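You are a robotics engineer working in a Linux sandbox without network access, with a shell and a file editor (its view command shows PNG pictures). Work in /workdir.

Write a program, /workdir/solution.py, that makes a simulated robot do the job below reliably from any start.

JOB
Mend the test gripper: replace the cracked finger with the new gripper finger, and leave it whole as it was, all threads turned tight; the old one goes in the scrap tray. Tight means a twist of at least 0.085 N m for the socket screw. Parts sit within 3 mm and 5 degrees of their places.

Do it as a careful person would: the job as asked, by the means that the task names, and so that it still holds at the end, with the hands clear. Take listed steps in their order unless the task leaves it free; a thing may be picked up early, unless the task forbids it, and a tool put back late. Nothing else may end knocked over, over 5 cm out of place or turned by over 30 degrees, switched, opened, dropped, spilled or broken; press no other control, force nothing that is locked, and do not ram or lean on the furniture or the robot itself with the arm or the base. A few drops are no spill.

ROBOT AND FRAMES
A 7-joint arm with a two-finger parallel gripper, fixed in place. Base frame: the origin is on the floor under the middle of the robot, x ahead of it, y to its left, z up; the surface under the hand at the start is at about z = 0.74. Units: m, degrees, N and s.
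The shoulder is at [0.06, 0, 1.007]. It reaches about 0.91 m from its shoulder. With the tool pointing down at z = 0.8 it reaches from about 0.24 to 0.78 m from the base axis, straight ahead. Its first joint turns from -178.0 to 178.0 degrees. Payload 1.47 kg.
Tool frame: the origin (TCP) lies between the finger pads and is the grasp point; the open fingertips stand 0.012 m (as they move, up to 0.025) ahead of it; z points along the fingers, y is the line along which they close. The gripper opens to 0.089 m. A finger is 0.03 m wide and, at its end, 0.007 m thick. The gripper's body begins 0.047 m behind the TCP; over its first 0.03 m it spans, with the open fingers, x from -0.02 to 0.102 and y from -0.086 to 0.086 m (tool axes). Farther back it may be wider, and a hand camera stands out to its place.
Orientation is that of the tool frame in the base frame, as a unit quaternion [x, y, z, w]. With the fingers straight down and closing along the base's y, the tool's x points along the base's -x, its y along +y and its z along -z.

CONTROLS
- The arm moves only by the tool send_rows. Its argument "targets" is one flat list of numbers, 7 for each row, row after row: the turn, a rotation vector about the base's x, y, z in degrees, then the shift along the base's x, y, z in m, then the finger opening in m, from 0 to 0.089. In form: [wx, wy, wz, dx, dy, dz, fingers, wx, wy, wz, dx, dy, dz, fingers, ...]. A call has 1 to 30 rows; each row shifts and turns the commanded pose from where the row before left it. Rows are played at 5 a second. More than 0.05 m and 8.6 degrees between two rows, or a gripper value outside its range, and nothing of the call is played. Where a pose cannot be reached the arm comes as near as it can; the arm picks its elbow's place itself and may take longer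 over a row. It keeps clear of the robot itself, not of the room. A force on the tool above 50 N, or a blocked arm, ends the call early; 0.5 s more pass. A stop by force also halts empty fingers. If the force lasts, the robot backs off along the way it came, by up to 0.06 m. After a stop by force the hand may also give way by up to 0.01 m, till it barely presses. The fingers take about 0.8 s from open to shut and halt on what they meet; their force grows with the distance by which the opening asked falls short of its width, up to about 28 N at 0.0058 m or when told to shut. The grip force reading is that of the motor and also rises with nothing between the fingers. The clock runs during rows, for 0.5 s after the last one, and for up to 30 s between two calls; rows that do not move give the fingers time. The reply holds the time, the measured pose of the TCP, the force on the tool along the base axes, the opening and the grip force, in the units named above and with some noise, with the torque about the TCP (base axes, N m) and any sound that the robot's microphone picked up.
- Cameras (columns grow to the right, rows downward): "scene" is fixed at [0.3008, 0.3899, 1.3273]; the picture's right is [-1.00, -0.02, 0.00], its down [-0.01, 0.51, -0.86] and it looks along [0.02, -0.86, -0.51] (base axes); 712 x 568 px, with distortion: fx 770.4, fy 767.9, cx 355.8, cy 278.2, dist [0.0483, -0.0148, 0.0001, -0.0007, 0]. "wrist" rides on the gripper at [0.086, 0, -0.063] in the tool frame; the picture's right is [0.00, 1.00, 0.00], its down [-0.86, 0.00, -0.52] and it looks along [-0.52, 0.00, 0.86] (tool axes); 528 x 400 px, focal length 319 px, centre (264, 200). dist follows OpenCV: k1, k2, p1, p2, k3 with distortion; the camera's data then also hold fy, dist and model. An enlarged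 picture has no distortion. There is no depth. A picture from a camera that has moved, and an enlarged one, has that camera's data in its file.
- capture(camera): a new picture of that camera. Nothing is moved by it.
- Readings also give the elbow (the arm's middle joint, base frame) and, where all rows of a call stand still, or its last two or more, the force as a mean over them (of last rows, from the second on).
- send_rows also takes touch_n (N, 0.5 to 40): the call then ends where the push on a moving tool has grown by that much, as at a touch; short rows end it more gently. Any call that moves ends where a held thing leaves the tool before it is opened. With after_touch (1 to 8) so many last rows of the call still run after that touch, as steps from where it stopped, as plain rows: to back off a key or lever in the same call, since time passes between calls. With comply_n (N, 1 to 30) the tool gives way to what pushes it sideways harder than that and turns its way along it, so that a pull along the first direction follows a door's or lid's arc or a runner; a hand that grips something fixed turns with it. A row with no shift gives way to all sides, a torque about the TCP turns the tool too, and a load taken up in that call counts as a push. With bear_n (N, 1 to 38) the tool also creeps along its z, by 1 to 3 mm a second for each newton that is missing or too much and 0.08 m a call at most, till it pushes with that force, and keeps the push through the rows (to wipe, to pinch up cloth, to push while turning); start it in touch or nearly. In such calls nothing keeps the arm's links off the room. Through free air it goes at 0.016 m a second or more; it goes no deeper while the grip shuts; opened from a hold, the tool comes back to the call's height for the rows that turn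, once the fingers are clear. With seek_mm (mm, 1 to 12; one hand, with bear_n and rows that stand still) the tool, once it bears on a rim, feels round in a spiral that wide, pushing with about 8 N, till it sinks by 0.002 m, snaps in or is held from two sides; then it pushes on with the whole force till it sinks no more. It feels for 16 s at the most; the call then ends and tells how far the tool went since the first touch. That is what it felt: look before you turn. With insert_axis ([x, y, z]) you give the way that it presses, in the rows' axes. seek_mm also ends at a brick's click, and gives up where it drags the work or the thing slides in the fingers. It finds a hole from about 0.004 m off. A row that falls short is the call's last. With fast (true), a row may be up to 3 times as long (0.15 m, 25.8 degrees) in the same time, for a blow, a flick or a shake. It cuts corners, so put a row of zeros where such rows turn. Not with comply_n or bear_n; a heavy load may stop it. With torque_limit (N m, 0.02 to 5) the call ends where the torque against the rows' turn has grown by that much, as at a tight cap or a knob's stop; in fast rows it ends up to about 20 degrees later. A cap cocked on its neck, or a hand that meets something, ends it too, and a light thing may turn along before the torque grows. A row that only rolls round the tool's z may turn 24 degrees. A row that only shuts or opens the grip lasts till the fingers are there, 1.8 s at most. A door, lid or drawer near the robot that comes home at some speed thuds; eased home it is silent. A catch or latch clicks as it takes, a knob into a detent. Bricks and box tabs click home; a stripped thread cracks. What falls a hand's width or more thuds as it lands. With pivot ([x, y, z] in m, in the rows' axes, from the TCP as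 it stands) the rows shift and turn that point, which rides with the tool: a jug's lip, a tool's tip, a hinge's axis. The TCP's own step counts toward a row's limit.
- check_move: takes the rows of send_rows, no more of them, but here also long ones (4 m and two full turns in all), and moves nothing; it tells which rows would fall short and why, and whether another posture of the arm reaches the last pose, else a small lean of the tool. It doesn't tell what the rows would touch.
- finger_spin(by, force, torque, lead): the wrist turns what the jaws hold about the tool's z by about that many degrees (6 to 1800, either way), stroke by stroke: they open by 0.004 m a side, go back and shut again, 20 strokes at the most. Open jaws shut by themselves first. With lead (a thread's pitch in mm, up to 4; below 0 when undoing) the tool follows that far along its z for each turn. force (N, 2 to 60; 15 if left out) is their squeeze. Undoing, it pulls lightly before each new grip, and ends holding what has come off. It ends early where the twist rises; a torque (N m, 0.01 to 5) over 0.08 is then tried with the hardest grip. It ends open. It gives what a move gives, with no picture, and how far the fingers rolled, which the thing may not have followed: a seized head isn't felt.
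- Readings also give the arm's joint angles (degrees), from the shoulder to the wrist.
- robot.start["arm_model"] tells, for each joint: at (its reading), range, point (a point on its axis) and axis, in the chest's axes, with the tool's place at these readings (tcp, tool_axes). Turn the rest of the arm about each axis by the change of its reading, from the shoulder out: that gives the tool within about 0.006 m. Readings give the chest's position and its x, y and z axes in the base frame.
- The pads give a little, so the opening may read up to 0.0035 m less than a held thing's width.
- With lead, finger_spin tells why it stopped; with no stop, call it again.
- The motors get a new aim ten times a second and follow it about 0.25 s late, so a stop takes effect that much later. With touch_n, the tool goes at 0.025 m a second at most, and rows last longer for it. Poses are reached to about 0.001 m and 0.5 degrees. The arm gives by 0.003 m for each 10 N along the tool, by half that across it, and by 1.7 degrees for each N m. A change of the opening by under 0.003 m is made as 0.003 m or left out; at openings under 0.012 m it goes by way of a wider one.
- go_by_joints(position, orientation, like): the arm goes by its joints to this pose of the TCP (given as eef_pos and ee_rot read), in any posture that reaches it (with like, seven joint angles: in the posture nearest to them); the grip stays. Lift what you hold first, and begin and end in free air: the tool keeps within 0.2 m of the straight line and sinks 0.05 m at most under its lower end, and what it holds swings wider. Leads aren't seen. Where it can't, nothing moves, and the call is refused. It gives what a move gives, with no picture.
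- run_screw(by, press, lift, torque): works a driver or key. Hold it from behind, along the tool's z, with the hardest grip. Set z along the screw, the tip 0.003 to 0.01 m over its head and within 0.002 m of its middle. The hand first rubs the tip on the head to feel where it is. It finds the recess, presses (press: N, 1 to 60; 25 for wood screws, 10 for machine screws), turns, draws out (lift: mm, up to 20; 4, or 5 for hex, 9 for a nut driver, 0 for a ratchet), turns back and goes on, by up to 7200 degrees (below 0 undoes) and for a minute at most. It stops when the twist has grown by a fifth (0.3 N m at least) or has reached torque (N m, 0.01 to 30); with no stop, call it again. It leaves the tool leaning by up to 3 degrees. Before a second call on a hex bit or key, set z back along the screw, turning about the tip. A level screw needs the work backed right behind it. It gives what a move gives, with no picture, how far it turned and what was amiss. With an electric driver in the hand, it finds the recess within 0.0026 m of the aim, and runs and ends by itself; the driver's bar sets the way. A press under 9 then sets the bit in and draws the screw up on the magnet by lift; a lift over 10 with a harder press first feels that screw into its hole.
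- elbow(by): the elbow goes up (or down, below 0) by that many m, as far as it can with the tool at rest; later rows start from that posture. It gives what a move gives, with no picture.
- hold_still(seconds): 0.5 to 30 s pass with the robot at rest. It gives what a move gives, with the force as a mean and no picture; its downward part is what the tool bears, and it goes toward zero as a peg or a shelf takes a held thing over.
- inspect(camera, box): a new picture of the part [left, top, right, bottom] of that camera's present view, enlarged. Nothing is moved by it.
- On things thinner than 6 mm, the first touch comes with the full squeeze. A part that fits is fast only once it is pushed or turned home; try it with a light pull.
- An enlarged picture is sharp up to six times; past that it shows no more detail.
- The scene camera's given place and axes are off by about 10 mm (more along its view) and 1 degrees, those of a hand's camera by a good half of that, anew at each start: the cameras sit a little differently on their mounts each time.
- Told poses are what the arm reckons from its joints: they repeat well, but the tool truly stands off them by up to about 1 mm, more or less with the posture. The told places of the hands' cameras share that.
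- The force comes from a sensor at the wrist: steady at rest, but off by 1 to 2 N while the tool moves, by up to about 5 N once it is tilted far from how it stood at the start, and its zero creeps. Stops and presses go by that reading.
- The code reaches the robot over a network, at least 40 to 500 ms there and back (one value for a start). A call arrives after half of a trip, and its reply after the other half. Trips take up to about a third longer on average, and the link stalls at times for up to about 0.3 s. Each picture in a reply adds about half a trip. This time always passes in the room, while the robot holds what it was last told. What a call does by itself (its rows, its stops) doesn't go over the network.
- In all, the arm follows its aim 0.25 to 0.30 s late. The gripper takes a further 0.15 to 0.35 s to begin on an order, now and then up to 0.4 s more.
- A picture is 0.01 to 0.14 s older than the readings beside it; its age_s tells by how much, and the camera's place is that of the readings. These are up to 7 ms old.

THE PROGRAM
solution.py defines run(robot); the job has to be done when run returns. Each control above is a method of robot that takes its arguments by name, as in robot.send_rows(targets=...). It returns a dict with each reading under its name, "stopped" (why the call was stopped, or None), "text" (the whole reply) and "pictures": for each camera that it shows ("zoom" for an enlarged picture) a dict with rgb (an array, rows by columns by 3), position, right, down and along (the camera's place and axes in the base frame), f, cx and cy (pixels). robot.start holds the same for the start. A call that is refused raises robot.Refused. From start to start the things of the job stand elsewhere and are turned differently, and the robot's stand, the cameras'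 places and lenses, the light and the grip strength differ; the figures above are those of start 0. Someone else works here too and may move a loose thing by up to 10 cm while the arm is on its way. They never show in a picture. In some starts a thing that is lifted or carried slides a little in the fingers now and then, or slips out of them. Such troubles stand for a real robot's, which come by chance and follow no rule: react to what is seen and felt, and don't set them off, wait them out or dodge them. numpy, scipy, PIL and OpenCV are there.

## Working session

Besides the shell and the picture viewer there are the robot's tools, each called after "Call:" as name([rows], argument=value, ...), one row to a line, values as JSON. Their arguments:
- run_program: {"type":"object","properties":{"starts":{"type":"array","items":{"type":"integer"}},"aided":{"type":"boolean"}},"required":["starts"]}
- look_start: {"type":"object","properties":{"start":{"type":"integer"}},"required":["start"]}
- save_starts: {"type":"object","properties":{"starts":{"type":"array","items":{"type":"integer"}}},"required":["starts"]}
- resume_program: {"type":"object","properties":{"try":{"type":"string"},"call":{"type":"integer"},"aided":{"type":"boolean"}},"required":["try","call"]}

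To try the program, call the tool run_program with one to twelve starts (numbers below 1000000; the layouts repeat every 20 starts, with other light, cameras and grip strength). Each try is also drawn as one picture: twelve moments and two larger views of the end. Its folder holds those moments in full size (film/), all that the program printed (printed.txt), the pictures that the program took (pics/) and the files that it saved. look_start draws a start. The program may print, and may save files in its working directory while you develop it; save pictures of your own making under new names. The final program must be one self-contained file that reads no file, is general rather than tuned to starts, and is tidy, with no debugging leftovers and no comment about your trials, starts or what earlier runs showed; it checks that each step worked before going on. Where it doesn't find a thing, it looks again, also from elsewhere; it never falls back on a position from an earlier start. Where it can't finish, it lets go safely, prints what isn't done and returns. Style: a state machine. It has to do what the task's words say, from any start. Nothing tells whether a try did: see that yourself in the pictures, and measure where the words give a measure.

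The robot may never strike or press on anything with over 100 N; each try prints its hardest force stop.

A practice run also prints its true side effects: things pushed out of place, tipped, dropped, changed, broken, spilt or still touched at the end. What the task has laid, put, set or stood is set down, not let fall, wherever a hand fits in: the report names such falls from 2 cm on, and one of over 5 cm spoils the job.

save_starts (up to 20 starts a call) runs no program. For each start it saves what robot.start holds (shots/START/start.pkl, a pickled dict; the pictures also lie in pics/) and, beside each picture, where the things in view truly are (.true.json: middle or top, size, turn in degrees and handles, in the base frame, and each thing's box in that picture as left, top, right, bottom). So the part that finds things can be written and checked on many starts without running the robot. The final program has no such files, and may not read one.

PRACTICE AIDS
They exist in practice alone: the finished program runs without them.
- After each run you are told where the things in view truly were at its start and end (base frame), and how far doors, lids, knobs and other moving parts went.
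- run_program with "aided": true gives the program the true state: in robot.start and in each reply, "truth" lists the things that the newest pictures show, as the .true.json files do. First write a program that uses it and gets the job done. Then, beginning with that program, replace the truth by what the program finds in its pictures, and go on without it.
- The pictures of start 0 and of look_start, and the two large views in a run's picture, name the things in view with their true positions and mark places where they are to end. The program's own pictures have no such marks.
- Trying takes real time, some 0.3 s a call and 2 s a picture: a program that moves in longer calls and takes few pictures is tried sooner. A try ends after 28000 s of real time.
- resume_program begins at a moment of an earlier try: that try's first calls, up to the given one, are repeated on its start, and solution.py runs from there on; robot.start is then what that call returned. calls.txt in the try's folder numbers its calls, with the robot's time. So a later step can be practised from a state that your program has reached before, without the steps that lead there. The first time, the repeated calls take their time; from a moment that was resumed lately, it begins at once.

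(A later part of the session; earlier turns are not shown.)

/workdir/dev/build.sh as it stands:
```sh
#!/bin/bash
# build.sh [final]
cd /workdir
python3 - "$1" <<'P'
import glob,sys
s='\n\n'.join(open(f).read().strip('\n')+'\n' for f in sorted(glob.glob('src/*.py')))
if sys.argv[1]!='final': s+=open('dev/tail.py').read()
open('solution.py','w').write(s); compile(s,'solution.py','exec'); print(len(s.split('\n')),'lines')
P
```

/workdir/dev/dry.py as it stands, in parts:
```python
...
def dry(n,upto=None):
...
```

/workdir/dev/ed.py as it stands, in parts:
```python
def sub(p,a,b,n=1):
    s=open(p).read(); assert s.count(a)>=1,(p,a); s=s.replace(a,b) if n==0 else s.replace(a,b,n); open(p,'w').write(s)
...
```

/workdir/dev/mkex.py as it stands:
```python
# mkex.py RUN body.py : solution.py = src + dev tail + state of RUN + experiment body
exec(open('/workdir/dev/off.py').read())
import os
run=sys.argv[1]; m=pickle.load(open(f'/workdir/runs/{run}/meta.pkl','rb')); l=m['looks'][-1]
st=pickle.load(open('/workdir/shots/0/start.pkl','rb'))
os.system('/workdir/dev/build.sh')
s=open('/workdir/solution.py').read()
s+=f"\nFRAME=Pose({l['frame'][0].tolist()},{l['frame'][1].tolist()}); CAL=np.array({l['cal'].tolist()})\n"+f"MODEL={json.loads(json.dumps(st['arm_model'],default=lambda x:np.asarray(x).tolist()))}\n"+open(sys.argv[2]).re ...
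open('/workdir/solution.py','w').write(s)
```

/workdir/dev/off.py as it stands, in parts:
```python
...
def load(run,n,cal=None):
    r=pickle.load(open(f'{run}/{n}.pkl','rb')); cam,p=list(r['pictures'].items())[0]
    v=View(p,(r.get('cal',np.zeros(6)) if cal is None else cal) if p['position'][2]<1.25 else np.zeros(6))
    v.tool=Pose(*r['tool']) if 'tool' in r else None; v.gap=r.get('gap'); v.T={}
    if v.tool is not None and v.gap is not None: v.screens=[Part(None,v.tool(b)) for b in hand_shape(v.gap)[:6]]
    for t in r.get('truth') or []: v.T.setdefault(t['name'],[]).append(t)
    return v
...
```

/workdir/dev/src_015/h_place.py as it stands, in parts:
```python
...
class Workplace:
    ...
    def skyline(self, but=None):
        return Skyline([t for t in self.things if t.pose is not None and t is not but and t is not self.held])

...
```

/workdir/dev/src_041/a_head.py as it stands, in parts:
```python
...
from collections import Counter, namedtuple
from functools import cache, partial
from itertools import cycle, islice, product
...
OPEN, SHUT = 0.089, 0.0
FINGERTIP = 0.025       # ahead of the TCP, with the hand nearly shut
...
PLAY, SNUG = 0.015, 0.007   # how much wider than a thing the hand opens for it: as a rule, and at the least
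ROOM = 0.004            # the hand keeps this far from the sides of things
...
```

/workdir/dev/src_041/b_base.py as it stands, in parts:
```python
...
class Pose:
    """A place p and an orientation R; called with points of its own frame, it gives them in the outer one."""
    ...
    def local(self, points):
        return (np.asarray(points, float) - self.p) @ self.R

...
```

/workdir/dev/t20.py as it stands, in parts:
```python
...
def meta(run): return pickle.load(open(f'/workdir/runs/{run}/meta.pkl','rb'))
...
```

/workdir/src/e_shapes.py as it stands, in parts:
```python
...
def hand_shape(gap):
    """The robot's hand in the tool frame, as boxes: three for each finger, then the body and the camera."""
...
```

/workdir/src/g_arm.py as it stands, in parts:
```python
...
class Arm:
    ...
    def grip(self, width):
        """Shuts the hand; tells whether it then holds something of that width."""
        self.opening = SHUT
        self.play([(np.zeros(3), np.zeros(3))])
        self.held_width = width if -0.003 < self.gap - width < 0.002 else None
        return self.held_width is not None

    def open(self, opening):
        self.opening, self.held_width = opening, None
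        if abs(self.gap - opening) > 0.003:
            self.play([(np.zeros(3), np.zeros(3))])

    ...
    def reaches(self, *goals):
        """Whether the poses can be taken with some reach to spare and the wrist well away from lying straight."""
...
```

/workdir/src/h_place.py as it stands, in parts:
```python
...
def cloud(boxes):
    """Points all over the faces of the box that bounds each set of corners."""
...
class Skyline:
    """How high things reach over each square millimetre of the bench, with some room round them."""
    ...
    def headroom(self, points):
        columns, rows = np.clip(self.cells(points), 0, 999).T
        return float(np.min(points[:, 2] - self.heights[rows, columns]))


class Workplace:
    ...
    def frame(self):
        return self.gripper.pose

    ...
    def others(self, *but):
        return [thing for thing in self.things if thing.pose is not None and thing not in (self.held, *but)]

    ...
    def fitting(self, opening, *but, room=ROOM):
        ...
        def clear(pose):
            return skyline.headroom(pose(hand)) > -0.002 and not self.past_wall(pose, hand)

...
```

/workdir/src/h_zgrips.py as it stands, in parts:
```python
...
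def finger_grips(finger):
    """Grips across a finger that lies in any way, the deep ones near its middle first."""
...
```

```bash
cd /workdir; export OMP_NUM_THREADS=1; sed -n 60,100p dev/dry.py; cat > dev/t34.py <<'E'
src=open('/workdir/dev/dry.py').read().rsplit('for n in',1)[0]; exec(src)
import io,contextlib
run=sys.argv[1]; n=int(run.split('start')[1])%20
m=pickle.load(open(f'/workdir/runs/{run}/meta.pkl','rb')); f=[f for f in m['fits'] if f['tag']=='check_thing'][-1]
with contextlib.redirect_stdout(io.StringIO()): j,bot=dry(n,'take_old')
print(m.keys(), j.frame.p)
pose=Pose(*f['pose']); print(np.round(j.frame.local(pose.p)*1000), np.round(j.frame.R.T@pose.R,2))
thing=j.old; thing.pose=pose
grips=finger_grips(pose)
for room,play in ((ROOM/2,SNUG),(0,SNUG)):
    sk=Skyline(j.others(thing),room)
    for g,w in grips[::2]:
        boxes=hand_shape(w+play)
        print(room,np.round(j.frame.local(g(0,0,FINGERTIP))*1000),round(np.degrees(np.arccos(-g.R[2,2]))),w,[round(sk.headroom(g(cloud([b])))*1000) for b in boxes],j.arm.reaches(g))
E
python3 dev/t34.py 043_start143
```

```text
        c,y=LEAF[n][:2],LEAF[n][2]; L=Pose.flat([*c,0],y); pts=L(np.array([[-0.0965,v,0] for v in np.arange(-0.21,0.211,0.005)]))
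        fr=[min([0.22]+[p[0] for p in pts if abs(p[1]-v)<0.04]) for v in np.linspace(-0.27,0.27,10)]
        j.leaflet.shape=leaflet_shape(np.maximum(fr,max(0.16,F.local(B.p)[0]+0.06)))
    j.see_leaflet=leaf
    j.see_held_key=j.see_key_lean=lambda:None
    def gauge(yaw):
        j.travel(j.tool_for(Pose.flat(j.frame(-0.04,-0.068,0.068),yaw))); j.travel(j.tool_for(Pose.flat(j.frame(0,0,0.06),yaw)))
    j.gauge_key=gauge
    def locate(thing):
        j.spread(OPEN)
        for side in sorted((1,-1),key=lambda side:side*j.arm.wrist): j.face(thing.pose(thing.fall.middle),side)
    j.locate=locate
    class D(Driver0):
        def __init__(s,*a): super().__init__(*a); bot.drv=s
    G['Driver']=D; seq=[]
    state=j.find_gripper
    try:
        while state:
            if state.__name__==upto: return j,bot
            bot.tag=state.__name__; state=state()
            if bot.tag!='plan': seq.append(bot.tag)
            if bot.tag=='take_key': seq.append(f"<{np.degrees(np.arcsin(j.hold.R[0,2])):.0f},{wrap(j.arm.pose.yaw-F.yaw):.0f}>")
            if bot.tag=='turn_new': seq.append(f"<{np.round(F.local(j.new.pose.p),2)[:2]},{wrap(j.new.pose.yaw-F.yaw):.0f}>")
            if len(seq)>60: break
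    except Trouble as e: seq.append(f'!! {bot.tag} {e}')
    except Exception: print(traceback.format_exc()[-600:])
    print(n,f't{bot.t:.0f}',' '.join(x for x in seq if x[0] in '<!' or x in('finish','turn_new','give_up')),j.left_to_do(),len(bot.bad),bot.bad[:3])
Driver0=Driver
for n in map(int,sys.argv[1:]) if sys.argv[1:] else range(20): dry(n)
dict_keys(['looks', 'fits']) [0.48828427 0.39704163 0.74      ]
[ 3. 52. 32.] [[ 0.99 -0.04  0.1 ]
 [ 0.1  -0.03 -0.99]
 [ 0.05  1.   -0.02]]
0.002 [-37.  38.  27.] 0 0.02 [-21, -9, 29, 21, 11, 49, 51, 47, 89] True
0.002 [-51.  36.  27.] 0 0.02 [-21, -9, 29, 21, 33, 71, 51, 47, 89] True
0.002 [-26.  39.  27.] 0 0.02 [-21, -9, 29, 21, 11, 49, 51, 32, 89] True
0.002 [-6. 46. 28.] 0 0.01 [-20, -8, 30, 14, 26, 50, 52, 33, 86] True
0.002 [-66.  35.  30.] 0 0.02 [-18, -6, 32, 2, 14, 52, 54, 50, 92] True
0.002 [15. 48. 29.] 0 0.01 [-23, -7, 27, -23, -11, 27, 49, 34, 87] True
0.002 [-81.  33.  33.] 0 0.02 [-15, -3, 35, 5, 17, 55, 57, 57, 95] True
0.002 [-37.  38.  31.] 15 0.02 [-21, -9, 27, 21, 18, 69, 46, 60, 81] True
0.002 [-51.  36.  30.] 15 0.02 [-22, -9, 27, 20, 33, 47, 45, 60, 84] True
0.002 [-26.  39.  31.] 15 0.02 [-21, -8, 27, 21, 15, 55, 46, 61, 78] True
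0.002 [-6. 46. 32.] 15 0.01 [-20, -7, 28, 19, 31, 50, 47, 60, 75] True
0.002 [-66.  35.  33.] 15 0.02 [-19, -6, 30, 1, 14, 50, 52, 63, 91] True
0.002 [15. 48. 33.] 15 0.01 [-19, -7, 29, -15, 27, 49, 48, 56, 76] True
0.002 [-81.  33.  36.] 15 0.02 [-11, -3, 36, 6, 18, 56, 59, 66, 98] True
0.002 [-37.  38.  34.] 30 0.02 [-21, -10, 22, 21, 32, 50, 36, 64, 78] False
0.002 [-51.  36.  34.] 30 0.02 [-22, -10, 21, 20, 31, 41, 42, 63, 87] False
0.002 [-26.  39.  35.] 30 0.02 [-21, -9, 22, 21, 19, 64, 36, 64, 74] False
0.002 [-6. 46. 36.] 30 0.01 [-20, -8, 23, 22, 34, 52, 37, 65, 63] False
0.002 [-66.  35.  37.] 30 0.02 [-19, -7, 29, 1, 13, 49, 55, 66, 97] False
0.002 [15. 48. 37.] 30 0.01 [-19, -7, 24, -7, 27, 44, 38, 66, 54] False
0.002 [-81.  33.  40.] 30 0.02 [-9, -4, 41, 4, 18, 61, 65, 79, 105] False
0.002 [-37.  38.  34.] 0 0.02 [-14, -2, 36, 28, 18, 56, 58, 54, 96] True
0.002 [-51.  36.  33.] 0 0.02 [-15, -3, 35, 27, 39, 77, 57, 53, 95] True
0.002 [-26.  39.  34.] 0 0.02 [-14, -2, 36, 28, 18, 56, 58, 39, 96] True
0.002 [-6. 46. 35.] 0 0.01 [-13, -1, 37, 21, 33, 57, 59, 40, 93] True
0.002 [-66.  35.  33.] 0 0.02 [-15, -3, 35, 5, 17, 55, 57, 53, 95] True
0.002 [15. 48. 36.] 0 0.01 [-16, 0, 34, -16, -4, 34, 56, 41, 94] True
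0.002 [-81.  33.  33.] 0 0.02 [-15, -3, 35, 5, 17, 55, 57, 57, 95] True
0.002 [-37.  38.  36.] 15 0.02 [-16, -4, 32, 26, 23, 74, 51, 65, 86] True
0.002 [-51.  36.  35.] 15 0.02 [-17, -5, 31, 25, 37, 51, 50, 64, 89] True
0.002 [-26.  39.  36.] 15 0.02 [-16, -3, 32, 26, 20, 60, 51, 66, 83] True
0.002 [-6. 46. 37.] 15 0.01 [-15, -2, 33, 24, 36, 55, 52, 65, 80] True
0.002 [-66.  35.  35.] 15 0.02 [-18, -5, 31, 2, 15, 51, 53, 64, 92] True
0.002 [15. 48. 38.] 15 0.01 [-14, -2, 34, -10, 32, 54, 53, 61, 81] True
0.002 [-81.  33.  36.] 15 0.02 [-11, -3, 36, 6, 18, 56, 59, 66, 98] True
0 [-37.  38.  27.] 0 0.02 [-21, -9, 29, 21, 11, 49, 51, 47, 89] True
0 [-51.  36.  27.] 0 0.02 [-21, -9, 29, 21, 33, 71, 51, 47, 89] True
0 [-26.  39.  27.] 0 0.02 [-21, -9, 29, 21, 11, 49, 51, 32, 89] True
0 [-6. 46. 28.] 0 0.01 [-20, -8, 30, 14, 26, 50, 52, 33, 86] True
0 [-66.  35.  30.] 0 0.02 [-18, -6, 32, 2, 36, 52, 54, 50, 92] True
0 [15. 48. 29.] 0 0.01 [-23, -7, 27, -23, -11, 27, 49, 34, 87] True
0 [-81.  33.  33.] 0 0.02 [5, -3, 35, 5, 17, 55, 57, 57, 95] True
0 [-37.  38.  31.] 15 0.02 [-21, -9, 27, 21, 18, 69, 46, 60, 81] True
0 [-51.  36.  30.] 15 0.02 [-19, -9, 27, 20, 33, 51, 45, 60, 84] True
0 [-26.  39.  31.] 15 0.02 [-21, -8, 27, 21, 16, 55, 46, 61, 79] True
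0 [-6. 46. 32.] 15 0.01 [-20, -7, 28, 19, 31, 50, 47, 62, 75] True
0 [-66.  35.  33.] 15 0.02 [-13, -6, 30, 1, 14, 50, 52, 64, 91] True
0 [15. 48. 33.] 15 0.01 [-19, -7, 29, -15, 27, 49, 48, 56, 76] True
0 [-81.  33.  36.] 15 0.02 [7, -3, 36, 6, 18, 57, 59, 70, 99] True
0 [-37.  38.  34.] 30 0.02 [-21, -10, 22, 21, 32, 50, 36, 64, 80] False
0 [-51.  36.  34.] 30 0.02 [-19, -10, 21, 20, 32, 41, 42, 66, 87] False
0 [-26.  39.  35.] 30 0.02 [-21, -9, 22, 21, 22, 64, 36, 64, 74] False
0 [-6. 46. 36.] 30 0.01 [-20, -8, 23, 22, 34, 52, 37, 65, 63] False
0 [-66.  35.  37.] 30 0.02 [-8, -7, 29, 5, 13, 51, 55, 79, 100] False
0 [15. 48. 37.] 30 0.01 [-19, -7, 24, -7, 27, 44, 38, 66, 54] False
0 [-81.  33.  40.] 30 0.02 [9, -2, 41, 7, 20, 63, 67, 89, 105] False
0 [-37.  38.  34.] 0 0.02 [-14, -2, 36, 28, 18, 56, 58, 54, 96] True
0 [-51.  36.  33.] 0 0.02 [-15, -3, 35, 27, 39, 77, 57, 53, 95] True
0 [-26.  39.  34.] 0 0.02 [-14, -2, 36, 28, 18, 56, 58, 39, 96] True
0 [-6. 46. 35.] 0 0.01 [-13, -1, 37, 21, 33, 57, 59, 40, 93] True
0 [-66.  35.  33.] 0 0.02 [-15, -3, 35, 5, 39, 55, 57, 53, 95] True
0 [15. 48. 36.] 0 0.01 [-16, 0, 34, -16, -4, 34, 56, 41, 94] True
0 [-81.  33.  33.] 0 0.02 [5, -3, 35, 5, 17, 55, 57, 57, 95] True
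0 [-37.  38.  36.] 15 0.02 [-16, -4, 32, 26, 23, 74, 51, 65, 86] True
0 [-51.  36.  35.] 15 0.02 [-15, -5, 31, 25, 37, 56, 50, 64, 89] True
0 [-26.  39.  36.] 15 0.02 [-16, -3, 32, 26, 21, 60, 51, 66, 84] True
0 [-6. 46. 37.] 15 0.01 [-15, -2, 33, 24, 36, 55, 52, 67, 80] True
0 [-66.  35.  35.] 15 0.02 [-12, -5, 31, 2, 15, 51, 53, 65, 92] True
0 [15. 48. 38.] 15 0.01 [-14, -2, 34, -10, 32, 54, 53, 61, 81] True
0 [-81.  33.  36.] 15 0.02 [7, -3, 36, 6, 18, 57, 59, 70, 99] True
```

```bash
cd /workdir; cat dev/ex_drag.py | head -50; for r in runs/03[1-5]_*; do echo $r; head -c 600 $r/printed.txt; done; sed -n '/def overview/,/def see_leaflet/p' src/h_place.py
```

```text
def run(robot):
    global JOB
    R = Logged(robot)
    R.start = dict(R.start); R.start.setdefault('arm_model', MODEL); R.start.update(robot.hold_still(seconds=0.5)); R.start['pictures'] = robot.capture(camera='wrist')['pictures']
    j = JOB = Job(R); j.eye.error = CAL; j.gripper.pose = j.leaflet.pose = FRAME; j.old.pose = j.seat
    try:
        views = j.overview(); j.earlier = [None, None]
        for thing in (j.tray, j.block, j.new): j.find(thing, views)
        j.see_leaflet(views)
        s = j.screws[HOLES[0]]; r = j.screws[HOLES[1]]; r.place = 'free'; r.pose = j.screw_seat(HOLES[1]).shifted(FREE * UP)
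        def true():
            return [(mm(FRAME.local(t['centre'])), t['tilt'], round(wrap(t['yaw'] - FRAME.yaw))) for t in DEV['T']['socket screw']]
        print(true())
        def truth_pose():
            j.spread(OPEN); j.overview()
            t = min(DEV['T']['socket screw'], key=lambda t: t['centre'][2]); c = np.array(t['centre'])
            vs = [j.view_from(side, c, 0.06) for side in j.arm.sides()]
            turns = [turn(UP, yaw) @ turn([1, 0, 0], 82) for yaw in range(0, 360, 20)]
            parts = [Part(part.look or "steel", part.corners) for part in s.shape]
            s.pose, q = fit_freely(vs, parts, [Pose(c - R @ [0, 0, 0.0105], R) for R in turns], 3, lambda p: True); s.place = 'astray'
            return f"{mm(FRAME.local(c))} head {np.round(heading(s.pose.R[:, 2]) - FRAME.yaw)} q{q:.2f}"
        for goal in [None, (-0.05, -0.0525, 0, 88), (-0.1125, 0.0, 0, 2), (-0.06, -0.0525, 0, -90), (-0.05, -0.058, 0, 180), (-0.06, -0.03, 0.006, 90)]:
            for _ in range(3 * bool(goal)):
                try:
                    grips = list(j.access(s)(moving_screw_grips(s.pose))); j.take(s, *grips[0]); j.lift(0.015)
                    j.lay(s.lying(FRAME(*goal[:3]), FRAME.yaw + goal[3], 82 * np.sign(s.pose.R[2, 1]))); break
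                except Trouble as e: print(e); j.held = j.arm.held_width = None; j.arm.open(0.02); truth_pose()
            s.fumbles = 0
            print('at', truth_pose())
            for k in range(3):
                try: n = DEV['n']; j.push_out(s, moving_screw_grips(s.pose))
                except Trouble as e: print(e); break
                try: s.fell_at[0]; assert DEV['n'] > n
                except Exception as e: print(e); break
                print('  to', mm(FRAME.local(s.fell_at)), '->', truth_pose())
                if any(j.access(s)(moving_screw_grips(s.pose))): break
    except Exception: print(traceback.format_exc()[-500:])
    finally: pickle.dump({k: DEV[k] for k in ('looks', 'fits')}, open('meta.pkl', 'wb'))
runs/031_start103
[([12.8, 0.8, 38.0], 0, 8), ([-84.2, -50.5, 4.0], 81, -76)]
astray [-73.7, -47.8, 3.4]
the hand could not get at the front screw
[([12.8, 0.8, 38.0], 0, 8), ([-76.4, -55.5, 4.0], 80, 144)]
runs/032_start103
[([12.8, 0.8, 38.0], 0, 8), ([-84.2, -50.5, 4.0], 81, -76)]
at [-84.2, -50.5, 4.0] head -167.0 q0.81
  to [-70.2, -73.1, 10.0] -> [-75.7, -59.0, 4.0] head -159.0 q0.77
  to [-61.5, -83.5, 10.5] -> [-70.8, -64.0, 4.0] head -142.0 q0.83
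at [-48.1, -54.2, 4.0] head -2.0 q0.83
  to [-18.4, -76.0, 11.5] -> [-48.1, -55.6, 4.0] head -2.0 q0.84
at [-113.7, 3.3, 4.0] head -93.0 q0.85
  to [-121.7, -34.2, 11.2] -> [-114.4, 4.0, 4.0] head -93.0 q0.85
  to [-129.1, -30.3, 10.2] -> [-116.6, 4.7, 4.0] head -93.0 q0.92
 ~~~~~~~~~~~~~^^^^^^^^^^^^^^^^^^^^^^^^^^^^^^^^^^^^^^^^^^^^^^^^^^^^^^^^^^^^^^^^^^^^^^^^^^^^runs/033_start103
[([12.8, 0.8, 38.0], 0, 8), ([-84.2, -50.5, 4.0], 81, -76)]
at [-84.2, -50.5, 4.0] head -169.0 q0.81
  to [-70.5, -73.2, 10.6] -> [-76.4, -52.7, 4.0] head -172.0 q0.79
  to [-62.5, -74.4, 10.2] -> [-65.8, -56.2, 4.0] head -170.0 q0.79
at [-57.3, -50.6, 4.0] head 0.0 q0.78
  to [-27.0, -72.2, 12.4] -> [-55.2, -49.9, 4.0] head -3.0 q0.86
  to [-24.4, -71.9, 11.7] -> [-53.1, -50.6, 4.0] head 4.0 q0.82
  to [-23.4, -72.0, 11.5] -> [-47.5, -60.5, 4.0] head 23.0 q0.87
f.arm.move(*(Pose([*pose.p[:2], z], pose.R) for pose, z in zip(poses, heights)), goal)
    ~~~~~~~~~~~~~^^^^^^^^^^^^^^^^^^^^^^^^^^^^^runs/034_start103
[([12.8, 0.8, 38.0], 0, 8), ([-84.2, -50.5, 4.0], 81, -76)]
at [-84.2, -50.5, 4.0] head -168.0 q0.83
  to [-86.2, -68.7, 32.0] -> [-66.5, -52.7, 4.0] head -146.0 q0.81
  to [-81.2, -65.8, 32.0] -> [-72.2, -59.8, 4.0] head -152.0 q0.82
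  to [-89.7, -70.7, 32.0] -> [-96.3, -72.4, 4.0] head -156.0 q0.82
f.arm.move(*(Pose([*pose.p[:2], z], pose.R) for pose, z in zip(poses, heights)), goal)
    ~~~~~~~~~~~~~^^^^^^^^^^^^^^^^^^^^^^^^^^^^^^^^^^^^^^^^^^^^^^^^^^^^^^^^^^^^^^^^^^^^^^^^^^^^
  File "solution.py", line 692, in move
    return self.play(steps, **({"touch_n": touch} if touch else {}))
        runs/035_start103
[([12.8, 0.8, 38.0], 0, 8), ([-84.2, -50.5, 4.0], 81, -76)]
at [-84.2, -50.5, 4.0] head -168.0 q0.82
  to [-81.5, -71.2, 32.0] -> [-69.3, -49.9, 4.0] head -165.0 q0.81
  to [-68.7, -72.2, 32.0] -> [-69.4, -62.6, 4.0] head -172.0 q0.76
at [-51.0, -51.3, 4.0] head 2.0 q0.81
  to [-30.5, -64.1, 32.0] -> [-43.9, -64.1, 4.0] head 11.0 q0.86
at [-110.9, 0.5, 4.0] head -92.0 q0.89
  to [-127.7, 6.3, 32.0] -> [-117.9, 25.9, 4.0] head -95.0 q0.88
at [-56.0, -64.7, 4.0] head -158.0 q0.81
  to [-58.5, -89.4, 27.0] -> [-38.3, -72.6, 4.0] head -91.0 q0.93
at [-48.2, -58.4, 4.0] head 94.0 q0.80
  to [-35.4,    def overview(self):
        """Two views of the whole work area."""
        if not self.held:
            self.spread(OPEN)
        views = []
        for side, earlier in zip((0.03, -0.14), self.earlier):
            self.travel(Pose(self.frame(-0.05, side, 0.31), tool_down(self.frame.yaw, 28)))
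            views.append(self.look())
            views[-1].earlier = earlier
        return views

    def review(self):
        """An overview in which whatever has been moved on the bench is found again."""
        views = self.overview()
        for thing in (self.tray, self.block, self.new):
            if thing.place == "bench" and self.fit_flat(views, thing.shape, thing.pose, 0.003)[1] < 0.55:
                self.find(thing, views)
        return views

    def glance(self):
        """Looks over the bench, and keeps the views to tell later what has changed."""
        self.earlier = self.review()

    def on_bench(self, points):
        return np.all(self.frame.local(points)[:, :2] > (BENCH_EDGE, WALL))

    def beside(self, points):
        """Which points lie off the test gripper's plate."""
        return np.any(np.abs(self.frame.local(points)[..., :2] - [0.014, 0.034]) > [0.12, 0.08], axis=-1)

    def find(self, thing, views):
        """Searches views for a thing that stands on the bench."""
        with_key = thing is self.block and self.key.place == "block"
        marks = thing.marks + STOWED_KEY_MARKS * with_key
        rough, score = search(views, marks, self.frame.p, 0.32, 0.0025, 360, self.beside)
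        if score < 0.5:
            raise Trouble(f"{thing.name} is not to be seen")
        ways = [rough, Pose.flat(rough.p, rough.yaw + 180)] if thing is self.block and not with_key else [rough]
        thing.pose, _ = max((self.fit_flat(views, thing.shape, way, 0.005) for way in ways), key=lambda fit: fit[1])
        if with_key:
            self.key.pose = self.key_at_rest()

    def see_leaflet(self, views):
```

```bash
cd /workdir; export OMP_NUM_THREADS=1; cat > /tmp/e.py <<'E'
exec(open('/workdir/dev/ed.py').read())
sub(H,"return skyline.headroom(pose(hand)) > -0.002 and not","return skyline.headroom(pose(hand)) > (room - ROOM) / 2 - 0.002 and not")
E
cat dev/ed.py; dev/build.sh; time N=30 python3 dev/cov.py old 60 3 16 8 5; python3 /tmp/e.py; dev/build.sh; time N=30 python3 dev/cov.py old 60 3 16 8 5
```

```text
def sub(p,a,b,n=1):
    s=open(p).read(); assert s.count(a)>=1,(p,a); s=s.replace(a,b) if n==0 else s.replace(a,b,n); open(p,'w').write(s)
def between(p,a,b,new):
    s=open(p).read(); i=s.index(a); j=s.index(b,i) if b else len(s); open(p,'w').write(s[:i]+new+s[j:])
def append(p,new): open(p,'a').write(new)
A,B,D,E,F,G,H,I,J=('/workdir/src/'+x+'.py' for x in('a_head','b_base','d_fit','e_shapes','f_find','g_arm','h_place','i_key','j_job'))
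2310 lines
old Counter({'grip20/15 direct': 178, 'grip10/15 direct': 18, 'grip20/7 direct': 14, 'push': 12, 'grip20/7': 8, 'grip20/15': 5, 'none': 2, 'grip10/7 direct': 2, 'grip10/7': 1}) tmax 1
16 [-19, 104, 16] y2 up[0.0, 0.0, -1.0] none 0s
5 [-41, 35, 30] y-7 up[-0.2, 0.0, -1.0] none 0s
2310 lines
old Counter({'grip20/15 direct': 178, 'grip10/15 direct': 18, 'grip20/7 direct': 14, 'push': 12, 'grip20/7': 8, 'grip20/15': 5, 'none': 2, 'grip10/7 direct': 2, 'grip10/7': 1}) tmax 1
16 [-19, 104, 16] y2 up[0.0, 0.0, -1.0] none 0s
5 [-41, 35, 30] y-7 up[-0.2, 0.0, -1.0] none 0s
real	0m15.383s
user	0m24.191s
sys	0m0.243s

real	0m15.478s
user	0m24.685s
sys	0m0.237s
```

```bash
cd /workdir; export OMP_NUM_THREADS=1; python3 dev/mkx.py 042_start143 old
```

```text
2310 lines
```

Call:
resume_program(try="042_start143", call=263)

```text
start 143: the program ran to its end; ended at 653 s after 99 calls; force stops 0; side effects: none; picture: runs/044_start143/film.png
truly, at the start (base frame, m): gripper finger middle [0.458, 0.197, 0.75], turned 26.0 degrees; socket screw middle [0.497, 0.407, 0.773], turned -45.0 degrees; socket screw middle [0.479, 0.388, 0.773], turned -45.0 degrees; cracked finger middle [0.46, 0.373, 0.778], turned -45.0 degrees; scrap top [0.329, 0.527, 0.744], turned -45.0 degrees; scrap tray middle [0.329, 0.527, 0.754], turned -45.0 degrees; plug-in relay middle [0.187, 0.619, 0.758], turned -45.0 degrees; plug-in relay middle [0.235, 0.667, 0.758], turned -45.0 degrees; motor driver middle [0.11, 0.583, 0.753], turned -45.0 degrees; processor card middle [0.3, 0.722, 0.776], turned -45.0 degrees; card stand middle [0.302, 0.723, 0.748], turned -45.0 degrees; hex key middle [0.648, 0.274, 0.797], turned -34.0 degrees; leaflet middle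 [0.61, 0.662, 0.873], turned -42.0 degrees; tool block middle [0.628, 0.29, 0.756], turned -34.0 degrees
truly, at the end (base frame, m): gripper finger middle [0.457, 0.197, 0.75], turned 27.0 degrees; socket screw middle [0.437, 0.243, 0.75], turned 123.0 degrees; socket screw middle [0.448, 0.219, 0.75], turned 56.0 degrees; cracked finger middle [0.331, 0.529, 0.754], turned -45.0 degrees; scrap top [0.329, 0.527, 0.744], turned -45.0 degrees; hex key middle [0.65, 0.273, 0.797], turned 146.0 degrees; tool block middle [0.627, 0.289, 0.756], turned -34.0 degrees; scrap tray middle [0.329, 0.527, 0.754], turned -45.0 degrees; leaflet middle [0.61, 0.662, 0.873], turned -42.0 degrees; plug-in relay middle [0.187, 0.619, 0.758], turned -45.0 degrees
fetch_stray: the fingers met something on their way to the cracked finger
fetch_stray: the fingers met something on their way to the cracked finger
fetch_stray: the fingers met something on their way to the cracked finger
fetch_stray: stopped in row 1: the held thing left the tool; the commanded pose is now the measured one
fetch_stray: the fingers met something on their way to the cracked finger
not done: the new finger is not fitted
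not done: the front screw is not tight in the new finger
not done: the rear screw is not tight in the new finger
```

```bash
cd /workdir; cat runs/044_start143/notes.txt | cut -c1-200 | tail -50; cat dev/lt.py; python3 dev/lt.py 044_start143 9 45
```

```text
[4 t445]   search red 0.91
[4 t445]    find the scrap tray [-20.1, 202.9, 0.0] y-0.2 q[np.float64(0.92)]
[4 t445]   search cream 0.84
[4 t445]    find the key's block [21.7, -175.2, 0.0] y-79.2 q[np.float64(0.92), np.float64(0.95)]
[4 t445]   search blue 0.81
[4 t445]    find the new finger [-150.0, -85.8, 0.0] y71.6 q[np.float64(0.95), np.float64(0.88)]
[4 t445] CHECK_THING
[9 t455]    locate the cracked finger mid [-33.7, 37.0, 32.2] up [0.05, 1.0, -0.02] y5.7 q0.90
[9 t455]    old_place astray
[9 t455] FETCH_STRAY
[17 t468] !! Trouble the fingers met something on their way to the cracked finger q0.90 s0.81
[17 t468] CHECK_THING
[22 t475]    locate the cracked finger mid [-33.8, 37.1, 32.6] up [0.05, 1.0, -0.02] y5.7 q0.92
[22 t475]    old_place astray
[22 t475] FETCH_STRAY
[27 t487] !! Trouble the fingers met something on their way to the cracked finger q0.92 s0.81
[27 t487] CHECK_THING
[32 t496]    locate the cracked finger mid [-34.0, 37.0, 32.7] up [0.05, 1.0, -0.02] y5.7 q0.88
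[32 t496]    old_place astray
[32 t496] FETCH_STRAY
[38 t511] !! Trouble the fingers met something on their way to the cracked finger q0.88 s0.81
[38 t511] CHECK_THING
[43 t518]    locate the cracked finger mid [-33.7, 37.0, 32.6] up [0.05, 1.0, -0.02] y5.8 q0.92
[43 t518]    old_place astray
[43 t518] FETCH_STRAY
[48 t534] !! Bumped stopped in row 1: the held thing left the tool; the commanded pose is now the measured one q0.92 s0.81
[48 t534] FETCH_STRAY
[57 t546] !! Trouble the fingers met something on their way to the cracked finger q0.92 s0.81
[57 t546] CHECK_THING
[62 t553]    locate the cracked finger mid [-36.0, 24.9, 32.3] up [0.05, 1.0, -0.04] y8.1 q0.92
[62 t553]    old_place astray
[62 t553] FETCH_STRAY
[67 t587]    take the cracked finger hold [51.6, -10.0, 43.0] [-0.0, 57.3] pitch 15 
[72 t598]    lay [-134.9, 62.8, 6.8] y-90
[72 t598] CHECK_THING
[78 t609]    locate the cracked finger mid [-126.7, 104.3, 9.1] up [0.01, -0.03, 1.0] y-86.6 q0.89
[78 t609]    old_place astray
[78 t609] FETCH_STRAY
[83 t628]    take the cracked finger hold [41.7, 0.0, 39.5] [-0.6, -0.0] pitch 0 
[84 t630] SCRAP_OLD
[86 t633]    confirm the scrap tray [-19.0, 203.4, 0.0] y0.1 q0.97
[90 t640]    lay [18.1, 201.0, 3.0] y0
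[90 t640] CHECK_THING
[95 t648]    locate the cracked finger mid [-18.2, 203.8, 13.6] up [0.0, -0.01, 1.0] y0.4 q0.96
[95 t648]    old_place tray
[95 t648] CLEAR_HAND
import json,sys
L=[json.loads(l) for l in open(f'runs/{sys.argv[1]}/log.jsonl')]
for e in L[int(sys.argv[2]):int(sys.argv[3]) if len(sys.argv)>3 else None]:
    r=e['reply']
    if 'eef_pos' in r: print(e['n'],len(e['args'].get('targets',[]))//7,r['eef_pos'],r['finger_gap'],r['ft_force'],(r['stopped'] or '')[:50])
10 1 [0.4295, 0.4052, 0.8993] 0.0274 [0.0, -0.9, 0.0] 
11 11 [0.4087, 0.3628, 0.8377] 0.0274 [-0.2, -0.4, 0.2] 
12 2 [0.408, 0.3625, 0.8175] 0.0274 [0.0, -0.8, 0.2] 
13 1 [0.4068, 0.364, 0.817] 0.0274 [-0.2, -0.5, 0.1] 
14 1 [0.4076, 0.3626, 0.8168] 0.0274 [-0.1, -0.7, 0.3] 
15 1 [0.4076, 0.3627, 0.8168] 0.0274 [-0.1, -0.5, 0.2] 
16 5 [0.4079, 0.3632, 0.812] 0.0274 [-0.3, -0.9, 0.5] stopped in row 3: the force on the tool changed by
17 2 [0.4077, 0.3629, 0.8319] 0.0274 [-0.1, -0.7, 0.1] 
18 1 [0.4077, 0.3631, 0.832] 0.0889 [0.0, -0.7, 0.0] 
19 7 [0.4372, 0.3926, 0.9] 0.0889 [-0.1, -0.7, 0.1] 
21 13 [0.4292, 0.4014, 0.9002] 0.0889 [0.0, -0.6, 0.1] 
23 1 [0.4292, 0.4015, 0.9002] 0.0274 [-0.1, -0.5, 0.1] 
24 10 [0.4037, 0.358, 0.8406] 0.0274 [0.0, -1.1, 0.0] 
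25 1 [0.4028, 0.358, 0.8211] 0.0274 [0.1, -1.0, 0.1] 
26 6 [0.4036, 0.3572, 0.8065] 0.0274 [0.8, -2.6, -0.1] stopped in row 6: the force on the tool changed by
27 2 [0.4026, 0.3585, 0.8274] 0.0274 [0.1, -1.3, 0.2] 
28 1 [0.403, 0.3583, 0.8274] 0.0885 [0.1, -1.1, -0.2] 
29 12 [0.4412, 0.3936, 0.8999] 0.0885 [-0.1, -0.6, -0.2] 
31 18 [0.4285, 0.4048, 0.8999] 0.0885 [0.1, -0.7, 0.1] 
33 1 [0.4286, 0.4047, 0.8999] 0.0274 [0.2, -0.6, 0.1] 
34 11 [0.4275, 0.385, 0.8387] 0.0274 [0.2, -0.6, -0.1] 
35 2 [0.4282, 0.3844, 0.8195] 0.0274 [0.5, -0.8, -0.3] 
36 1 [0.4278, 0.3855, 0.8194] 0.0274 [0.0, -0.5, -0.2] 
37 6 [0.4277, 0.3854, 0.8117] 0.0274 [0.2, -0.7, 1.1] stopped in row 4: the force on the tool changed by
38 2 [0.4271, 0.3852, 0.8317] 0.0274 [0.0, -0.6, -0.1] 
39 1 [0.4272, 0.3853, 0.8317] 0.0885 [0.1, -0.5, -0.2] 
40 7 [0.4376, 0.393, 0.9009] 0.0885 [0.0, -0.5, -0.1] 
42 13 [0.4292, 0.4018, 0.9001] 0.0885 [0.3, -0.7, -0.2] 
44 1 [0.4291, 0.4018, 0.9002] 0.027 [0.2, -0.7, -0.1] 
45 10 [0.4053, 0.3561, 0.8415] 0.027 [0.2, -0.8, 0.0] 
```

```bash
cd /workdir; python3 dev/lt.py 044_start143 44 72; python3 - <<'E'
import json
L=[json.loads(l) for l in open('/workdir/runs/044_start143/log.jsonl')]
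for e in L[46:49]: print(e['args'], e['reply'].get('text','')[:300])
E
```

```text
45 10 [0.4053, 0.3561, 0.8415] 0.027 [0.2, -0.8, 0.0] 
46 2 [0.4051, 0.3572, 0.8207] 0.027 [0.0, -0.8, 0.1] 
47 5 [0.4051, 0.3575, 0.8043] 0.027 [-0.1, -1.4, 1.0] stopped in row 5: the force on the tool changed by
48 1 [0.4053, 0.3578, 0.8056] 0.0 [0.0, -0.5, 2.5] stopped in row 1: the held thing left the tool; th
49 1 [0.4053, 0.3574, 0.8228] 0.0 [0.3, -1.0, 0.2] 
50 1 [0.4053, 0.3574, 0.8228] 0.027 [0.3, -0.8, -0.1] 
51 4 [0.4074, 0.3627, 0.838] 0.027 [0.3, -0.6, 0.0] 
52 2 [0.407, 0.3632, 0.8177] 0.027 [0.2, -0.6, 0.2] 
53 1 [0.4082, 0.3628, 0.818] 0.027 [0.1, -0.4, 0.1] 
54 1 [0.4073, 0.3642, 0.8181] 0.027 [0.1, -0.6, -0.1] 
55 1 [0.4072, 0.3631, 0.8181] 0.027 [0.2, -0.4, 0.0] 
56 6 [0.4074, 0.3632, 0.8121] 0.027 [0.2, -0.8, 0.6] stopped in row 4: the force on the tool changed by
57 2 [0.4078, 0.3635, 0.8324] 0.027 [0.1, -0.5, -0.2] 
58 1 [0.4076, 0.3625, 0.832] 0.0885 [0.1, -0.5, 0.0] 
59 7 [0.4373, 0.3923, 0.8998] 0.0885 [0.1, -0.5, -0.2] 
61 13 [0.4285, 0.4019, 0.8995] 0.0885 [0.1, -0.5, 0.0] 
63 1 [0.4285, 0.4019, 0.8997] 0.027 [0.2, -0.5, -0.1] 
64 11 [0.4304, 0.3709, 0.8403] 0.027 [-0.1, -0.6, -0.3] 
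65 2 [0.4301, 0.3711, 0.8187] 0.027 [0.3, -0.6, 0.2] 
66 5 [0.4307, 0.3709, 0.7999] 0.027 [0.2, -0.8, -0.1] 
67 1 [0.4308, 0.3709, 0.8] 0.0201 [0.4, -1.0, 0.0] 
68 4 [0.4301, 0.3706, 0.815] 0.0201 [0.0, -1.0, -1.1] 
69 21 [0.3162, 0.4013, 0.7957] 0.0201 [0.5, 0.4, -1.1] 
70 12 [0.3165, 0.401, 0.776] 0.0201 [0.6, 0.5, -0.9] stopped in row 9: the force on the tool changed by
71 1 [0.3165, 0.4012, 0.7761] 0.0274 [0.5, 0.7, -0.5] 
72 3 [0.3339, 0.4341, 0.8101] 0.0274 [0.6, 0.9, 0.0] 
{'targets': [0.01932757203977022, -0.01548319116503219, 0.006363537185565453, -1.3059561348061077e-05, -3.6866474628027834e-05, -0.003980478228676532, 0.027, 0.01932927553427739, -0.015481064463574992, 0.006363537185568784, -1.3059561348005566e-05, -3.6866474628083346e-05, -0.003980478228676532, 0.027, 0.01933097879477614, -0.015478937574695874, 0.006363537185572855, -1.3059561348061077e-05, -3.6866474628027834e-05, -0.003980478228676421, 0.027, 0.01933268182124104, -0.01547681049842019, 0.006363537185555279, -1.3059561348005566e-05, -3.6866474628083346e-05, -0.003980478228676532, 0.027, 0.019334384613655962, -0.01547468323477518, 0.006363537185582587, -1.3059561348061077e-05, -3.6866474628027834e-05, -0.003980478228676532, 0.027], 'touch_n': 4} t: 532.5
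eef_pos: [0.4051, 0.3575, 0.8043]
ee_rot: [0.896, 0.425, 0.116, -0.055]
ft_force: [-0.1, -1.4, 1.0]
wrist_torque: [0.15, 0.03, 0.05]
finger_gap: 0.027
grip_force: 0.1
joint angles: [61.4, 14.2, -14.3, 135.5, 14.9, 16.5, -16.5]
elbow: [0.1289, 0.0999, 1.2792]
joints allow a turn about the to
{'targets': [0.0, 0.0, 0.0, 0.0, 0.0, 0.0, 0.0]} t: 533.9
eef_pos: [0.4053, 0.3578, 0.8056]
ee_rot: [0.896, 0.425, 0.116, -0.055]
ft_force: [0.0, -0.5, 2.5]
mean force: [-0.24, -0.85, 1.36]
wrist_torque: [0.13, 0.01, 0.05]
finger_gap: 0.0
grip_force: 22.6
joint angles: [61.5, 14.0, -14.4, 135.5, 14.7, 16.6, -16.4]
elbow: [0.1289, 0.0999, 1.2792]
j
{'targets': [-1.1311618572789459e-15, 5.652827283784653e-16, 3.578124016646457e-15, 0.0, 0.0, 0.01762784106151405, 0.0]} t: 537.2
eef_pos: [0.4053, 0.3574, 0.8228]
ee_rot: [0.896, 0.425, 0.116, -0.055]
ft_force: [0.3, -1.0, 0.2]
wrist_torque: [0.14, 0.03, 0.05]
finger_gap: 0.0
grip_force: 22.5
joint angles: [62.4, 11.4, -15.8, 135.4, 12.0, 19.2, -14.2]
elbow: [0.1221, 0.089, 1.2841]
joints allow a turn about the tool'
```

```bash
cd /workdir; export OMP_NUM_THREADS=1; cat > /tmp/e.py <<'E'
exec(open('/workdir/dev/ed.py').read())
sub(G,"""        self.opening = SHUT
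        self.play([(np.zeros(3), np.zeros(3))])
""","""        self.opening = SHUT
        with suppress(Bumped):      # a stop is also told when the thing springs out of the shutting hand
            self.play([(np.zeros(3), np.zeros(3))])
""")
sub(A,"from functools import","from contextlib import suppress\nfrom functools import")
E
python3 /tmp/e.py; python3 dev/mkx.py 042_start156 old
```

```text
2312 lines
```

Call:
resume_program(try="042_start156", call=278)

```text
start 156: the program ran to its end; ended at 689 s after 37 calls; force stops 0; side effects: none; picture: runs/045_start156/film.png
truly, at the start (base frame, m): gripper finger middle [0.412, -0.358, 0.75], turned 2.0 degrees; socket screw middle [0.489, -0.164, 0.773], turned -90.0 degrees; socket screw middle [0.463, -0.164, 0.773], turned -90.0 degrees; cracked finger middle [0.439, -0.161, 0.778], turned -90.0 degrees; scrap top [0.455, 0.04, 0.744], turned -90.0 degrees; plug-in relay middle [0.42, 0.205, 0.758], turned -90.0 degrees; motor driver middle [0.34, 0.235, 0.753], turned -90.0 degrees; plug-in relay middle [0.488, 0.205, 0.758], turned -90.0 degrees; scrap tray middle [0.455, 0.04, 0.754], turned -90.0 degrees; processor card middle [0.572, 0.198, 0.776], turned -90.0 degrees; motor driver middle [0.34, 0.305, 0.755], turned -90.0 degrees; card stand middle [0.575, 0.198, 0.748], turned -90.0 degrees; motor driver middle [0.34, 0.375, 0.753], turned -90.0 degrees
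truly, at the end (base frame, m): gripper finger middle [0.411, -0.356, 0.75], turned 3.0 degrees; socket screw middle [0.41, -0.305, 0.75], turned 63.0 degrees; socket screw middle [0.412, -0.332, 0.75], turned 102.0 degrees; cracked finger middle [0.457, 0.01, 0.755], turned -3.0 degrees; scrap top [0.455, 0.041, 0.744], turned -91.0 degrees; hex key middle [0.557, -0.354, 0.797], turned -94.0 degrees; scrap tray middle [0.455, 0.041, 0.754], turned -91.0 degrees; tool block middle [0.56, -0.327, 0.756], turned -95.0 degrees; leaflet middle [0.765, -0.061, 0.873], turned -84.0 degrees
scrap_old: it slipped out of the fingers
not done: the new finger is not fitted
not done: the front screw is not tight in the new finger
not done: the rear screw is not tight in the new finger
```

```bash
cd /workdir; export OMP_NUM_THREADS=1; tail -n +7 runs/045_start156/notes.txt | cut -c1-200; python3 dev/mkx.py 042_start122 screw
```

```text
[6 t563] CHECK_THING
[10 t574]    locate the cracked finger mid [-26.2, 137.8, 10.9] up [-0.06, -1.0, -0.01] y2.2 q0.97
[10 t574]    old_place astray
[10 t574] FETCH_STRAY
[16 t586]    take the cracked finger hold [8.5, 5.0, 34.3] [0.0, -57.3] pitch 0 
[17 t587] SCRAP_OLD
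[18 t589] !! Dropped it slipped out of the fingers q0.97 s0.85
[18 t589] CHECK_THING
[24 t600]    spot the cracked finger [-18.5, 164.3, 38.0] y-7 n24
[33 t653]    locate the cracked finger mid [-16.7, 174.6, 9.9] up [-0.02, 0.99, -0.11] y-3.2 q0.86
[33 t653]    old_place tray
[33 t653] CLEAR_HAND
2312 lines
```

Call:
resume_program(try="042_start122", call=262)

```text
start 122: the program ran to its end; ended at 634 s after 74 calls; force stops 0; side effects: none; picture: runs/046_start122/film.png
truly, at the start (base frame, m): gripper finger middle [0.43, 0.16, 0.75], turned 113.0 degrees; socket screw middle [0.426, 0.336, 0.773], turned -45.0 degrees; socket screw middle [0.408, 0.317, 0.773], turned -45.0 degrees; cracked finger middle [0.389, 0.302, 0.778], turned -45.0 degrees; scrap top [0.258, 0.456, 0.744], turned -45.0 degrees; scrap tray middle [0.258, 0.456, 0.754], turned -45.0 degrees; hex key middle [0.572, 0.228, 0.797], turned -14.0 degrees; tool block middle [0.548, 0.235, 0.756], turned -14.0 degrees; leaflet middle [0.618, 0.587, 0.873], turned -44.0 degrees; processor card middle [0.229, 0.651, 0.776], turned -45.0 degrees; plug-in relay middle [0.165, 0.596, 0.758], turned -45.0 degrees; plug-in relay middle [0.117, 0.548, 0.758], turned -45.0 degrees; card stand middle [0.231, 0.653, 0.748], turned -45.0 degrees
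truly, at the end (base frame, m): gripper finger middle [0.399, 0.149, 0.75], turned -135.0 degrees; socket screw middle [0.426, 0.336, 0.778], turned 50.0 degrees; socket screw middle [0.415, 0.13, 0.75], turned 57.0 degrees; cracked finger middle [0.389, 0.302, 0.778], turned -45.0 degrees; scrap top [0.258, 0.456, 0.744], turned -45.0 degrees; hex key middle [0.574, 0.23, 0.797], turned 166.0 degrees; tool block middle [0.547, 0.235, 0.756], turned -14.0 degrees; scrap tray middle [0.258, 0.456, 0.754], turned -45.0 degrees; leaflet middle [0.618, 0.587, 0.873], turned -44.0 degrees
not done: the cracked finger is not in the scrap tray
not done: the new finger is not fitted
not done: the front screw is not tight in the new finger
not done: the rear screw is not tight in the new finger
```

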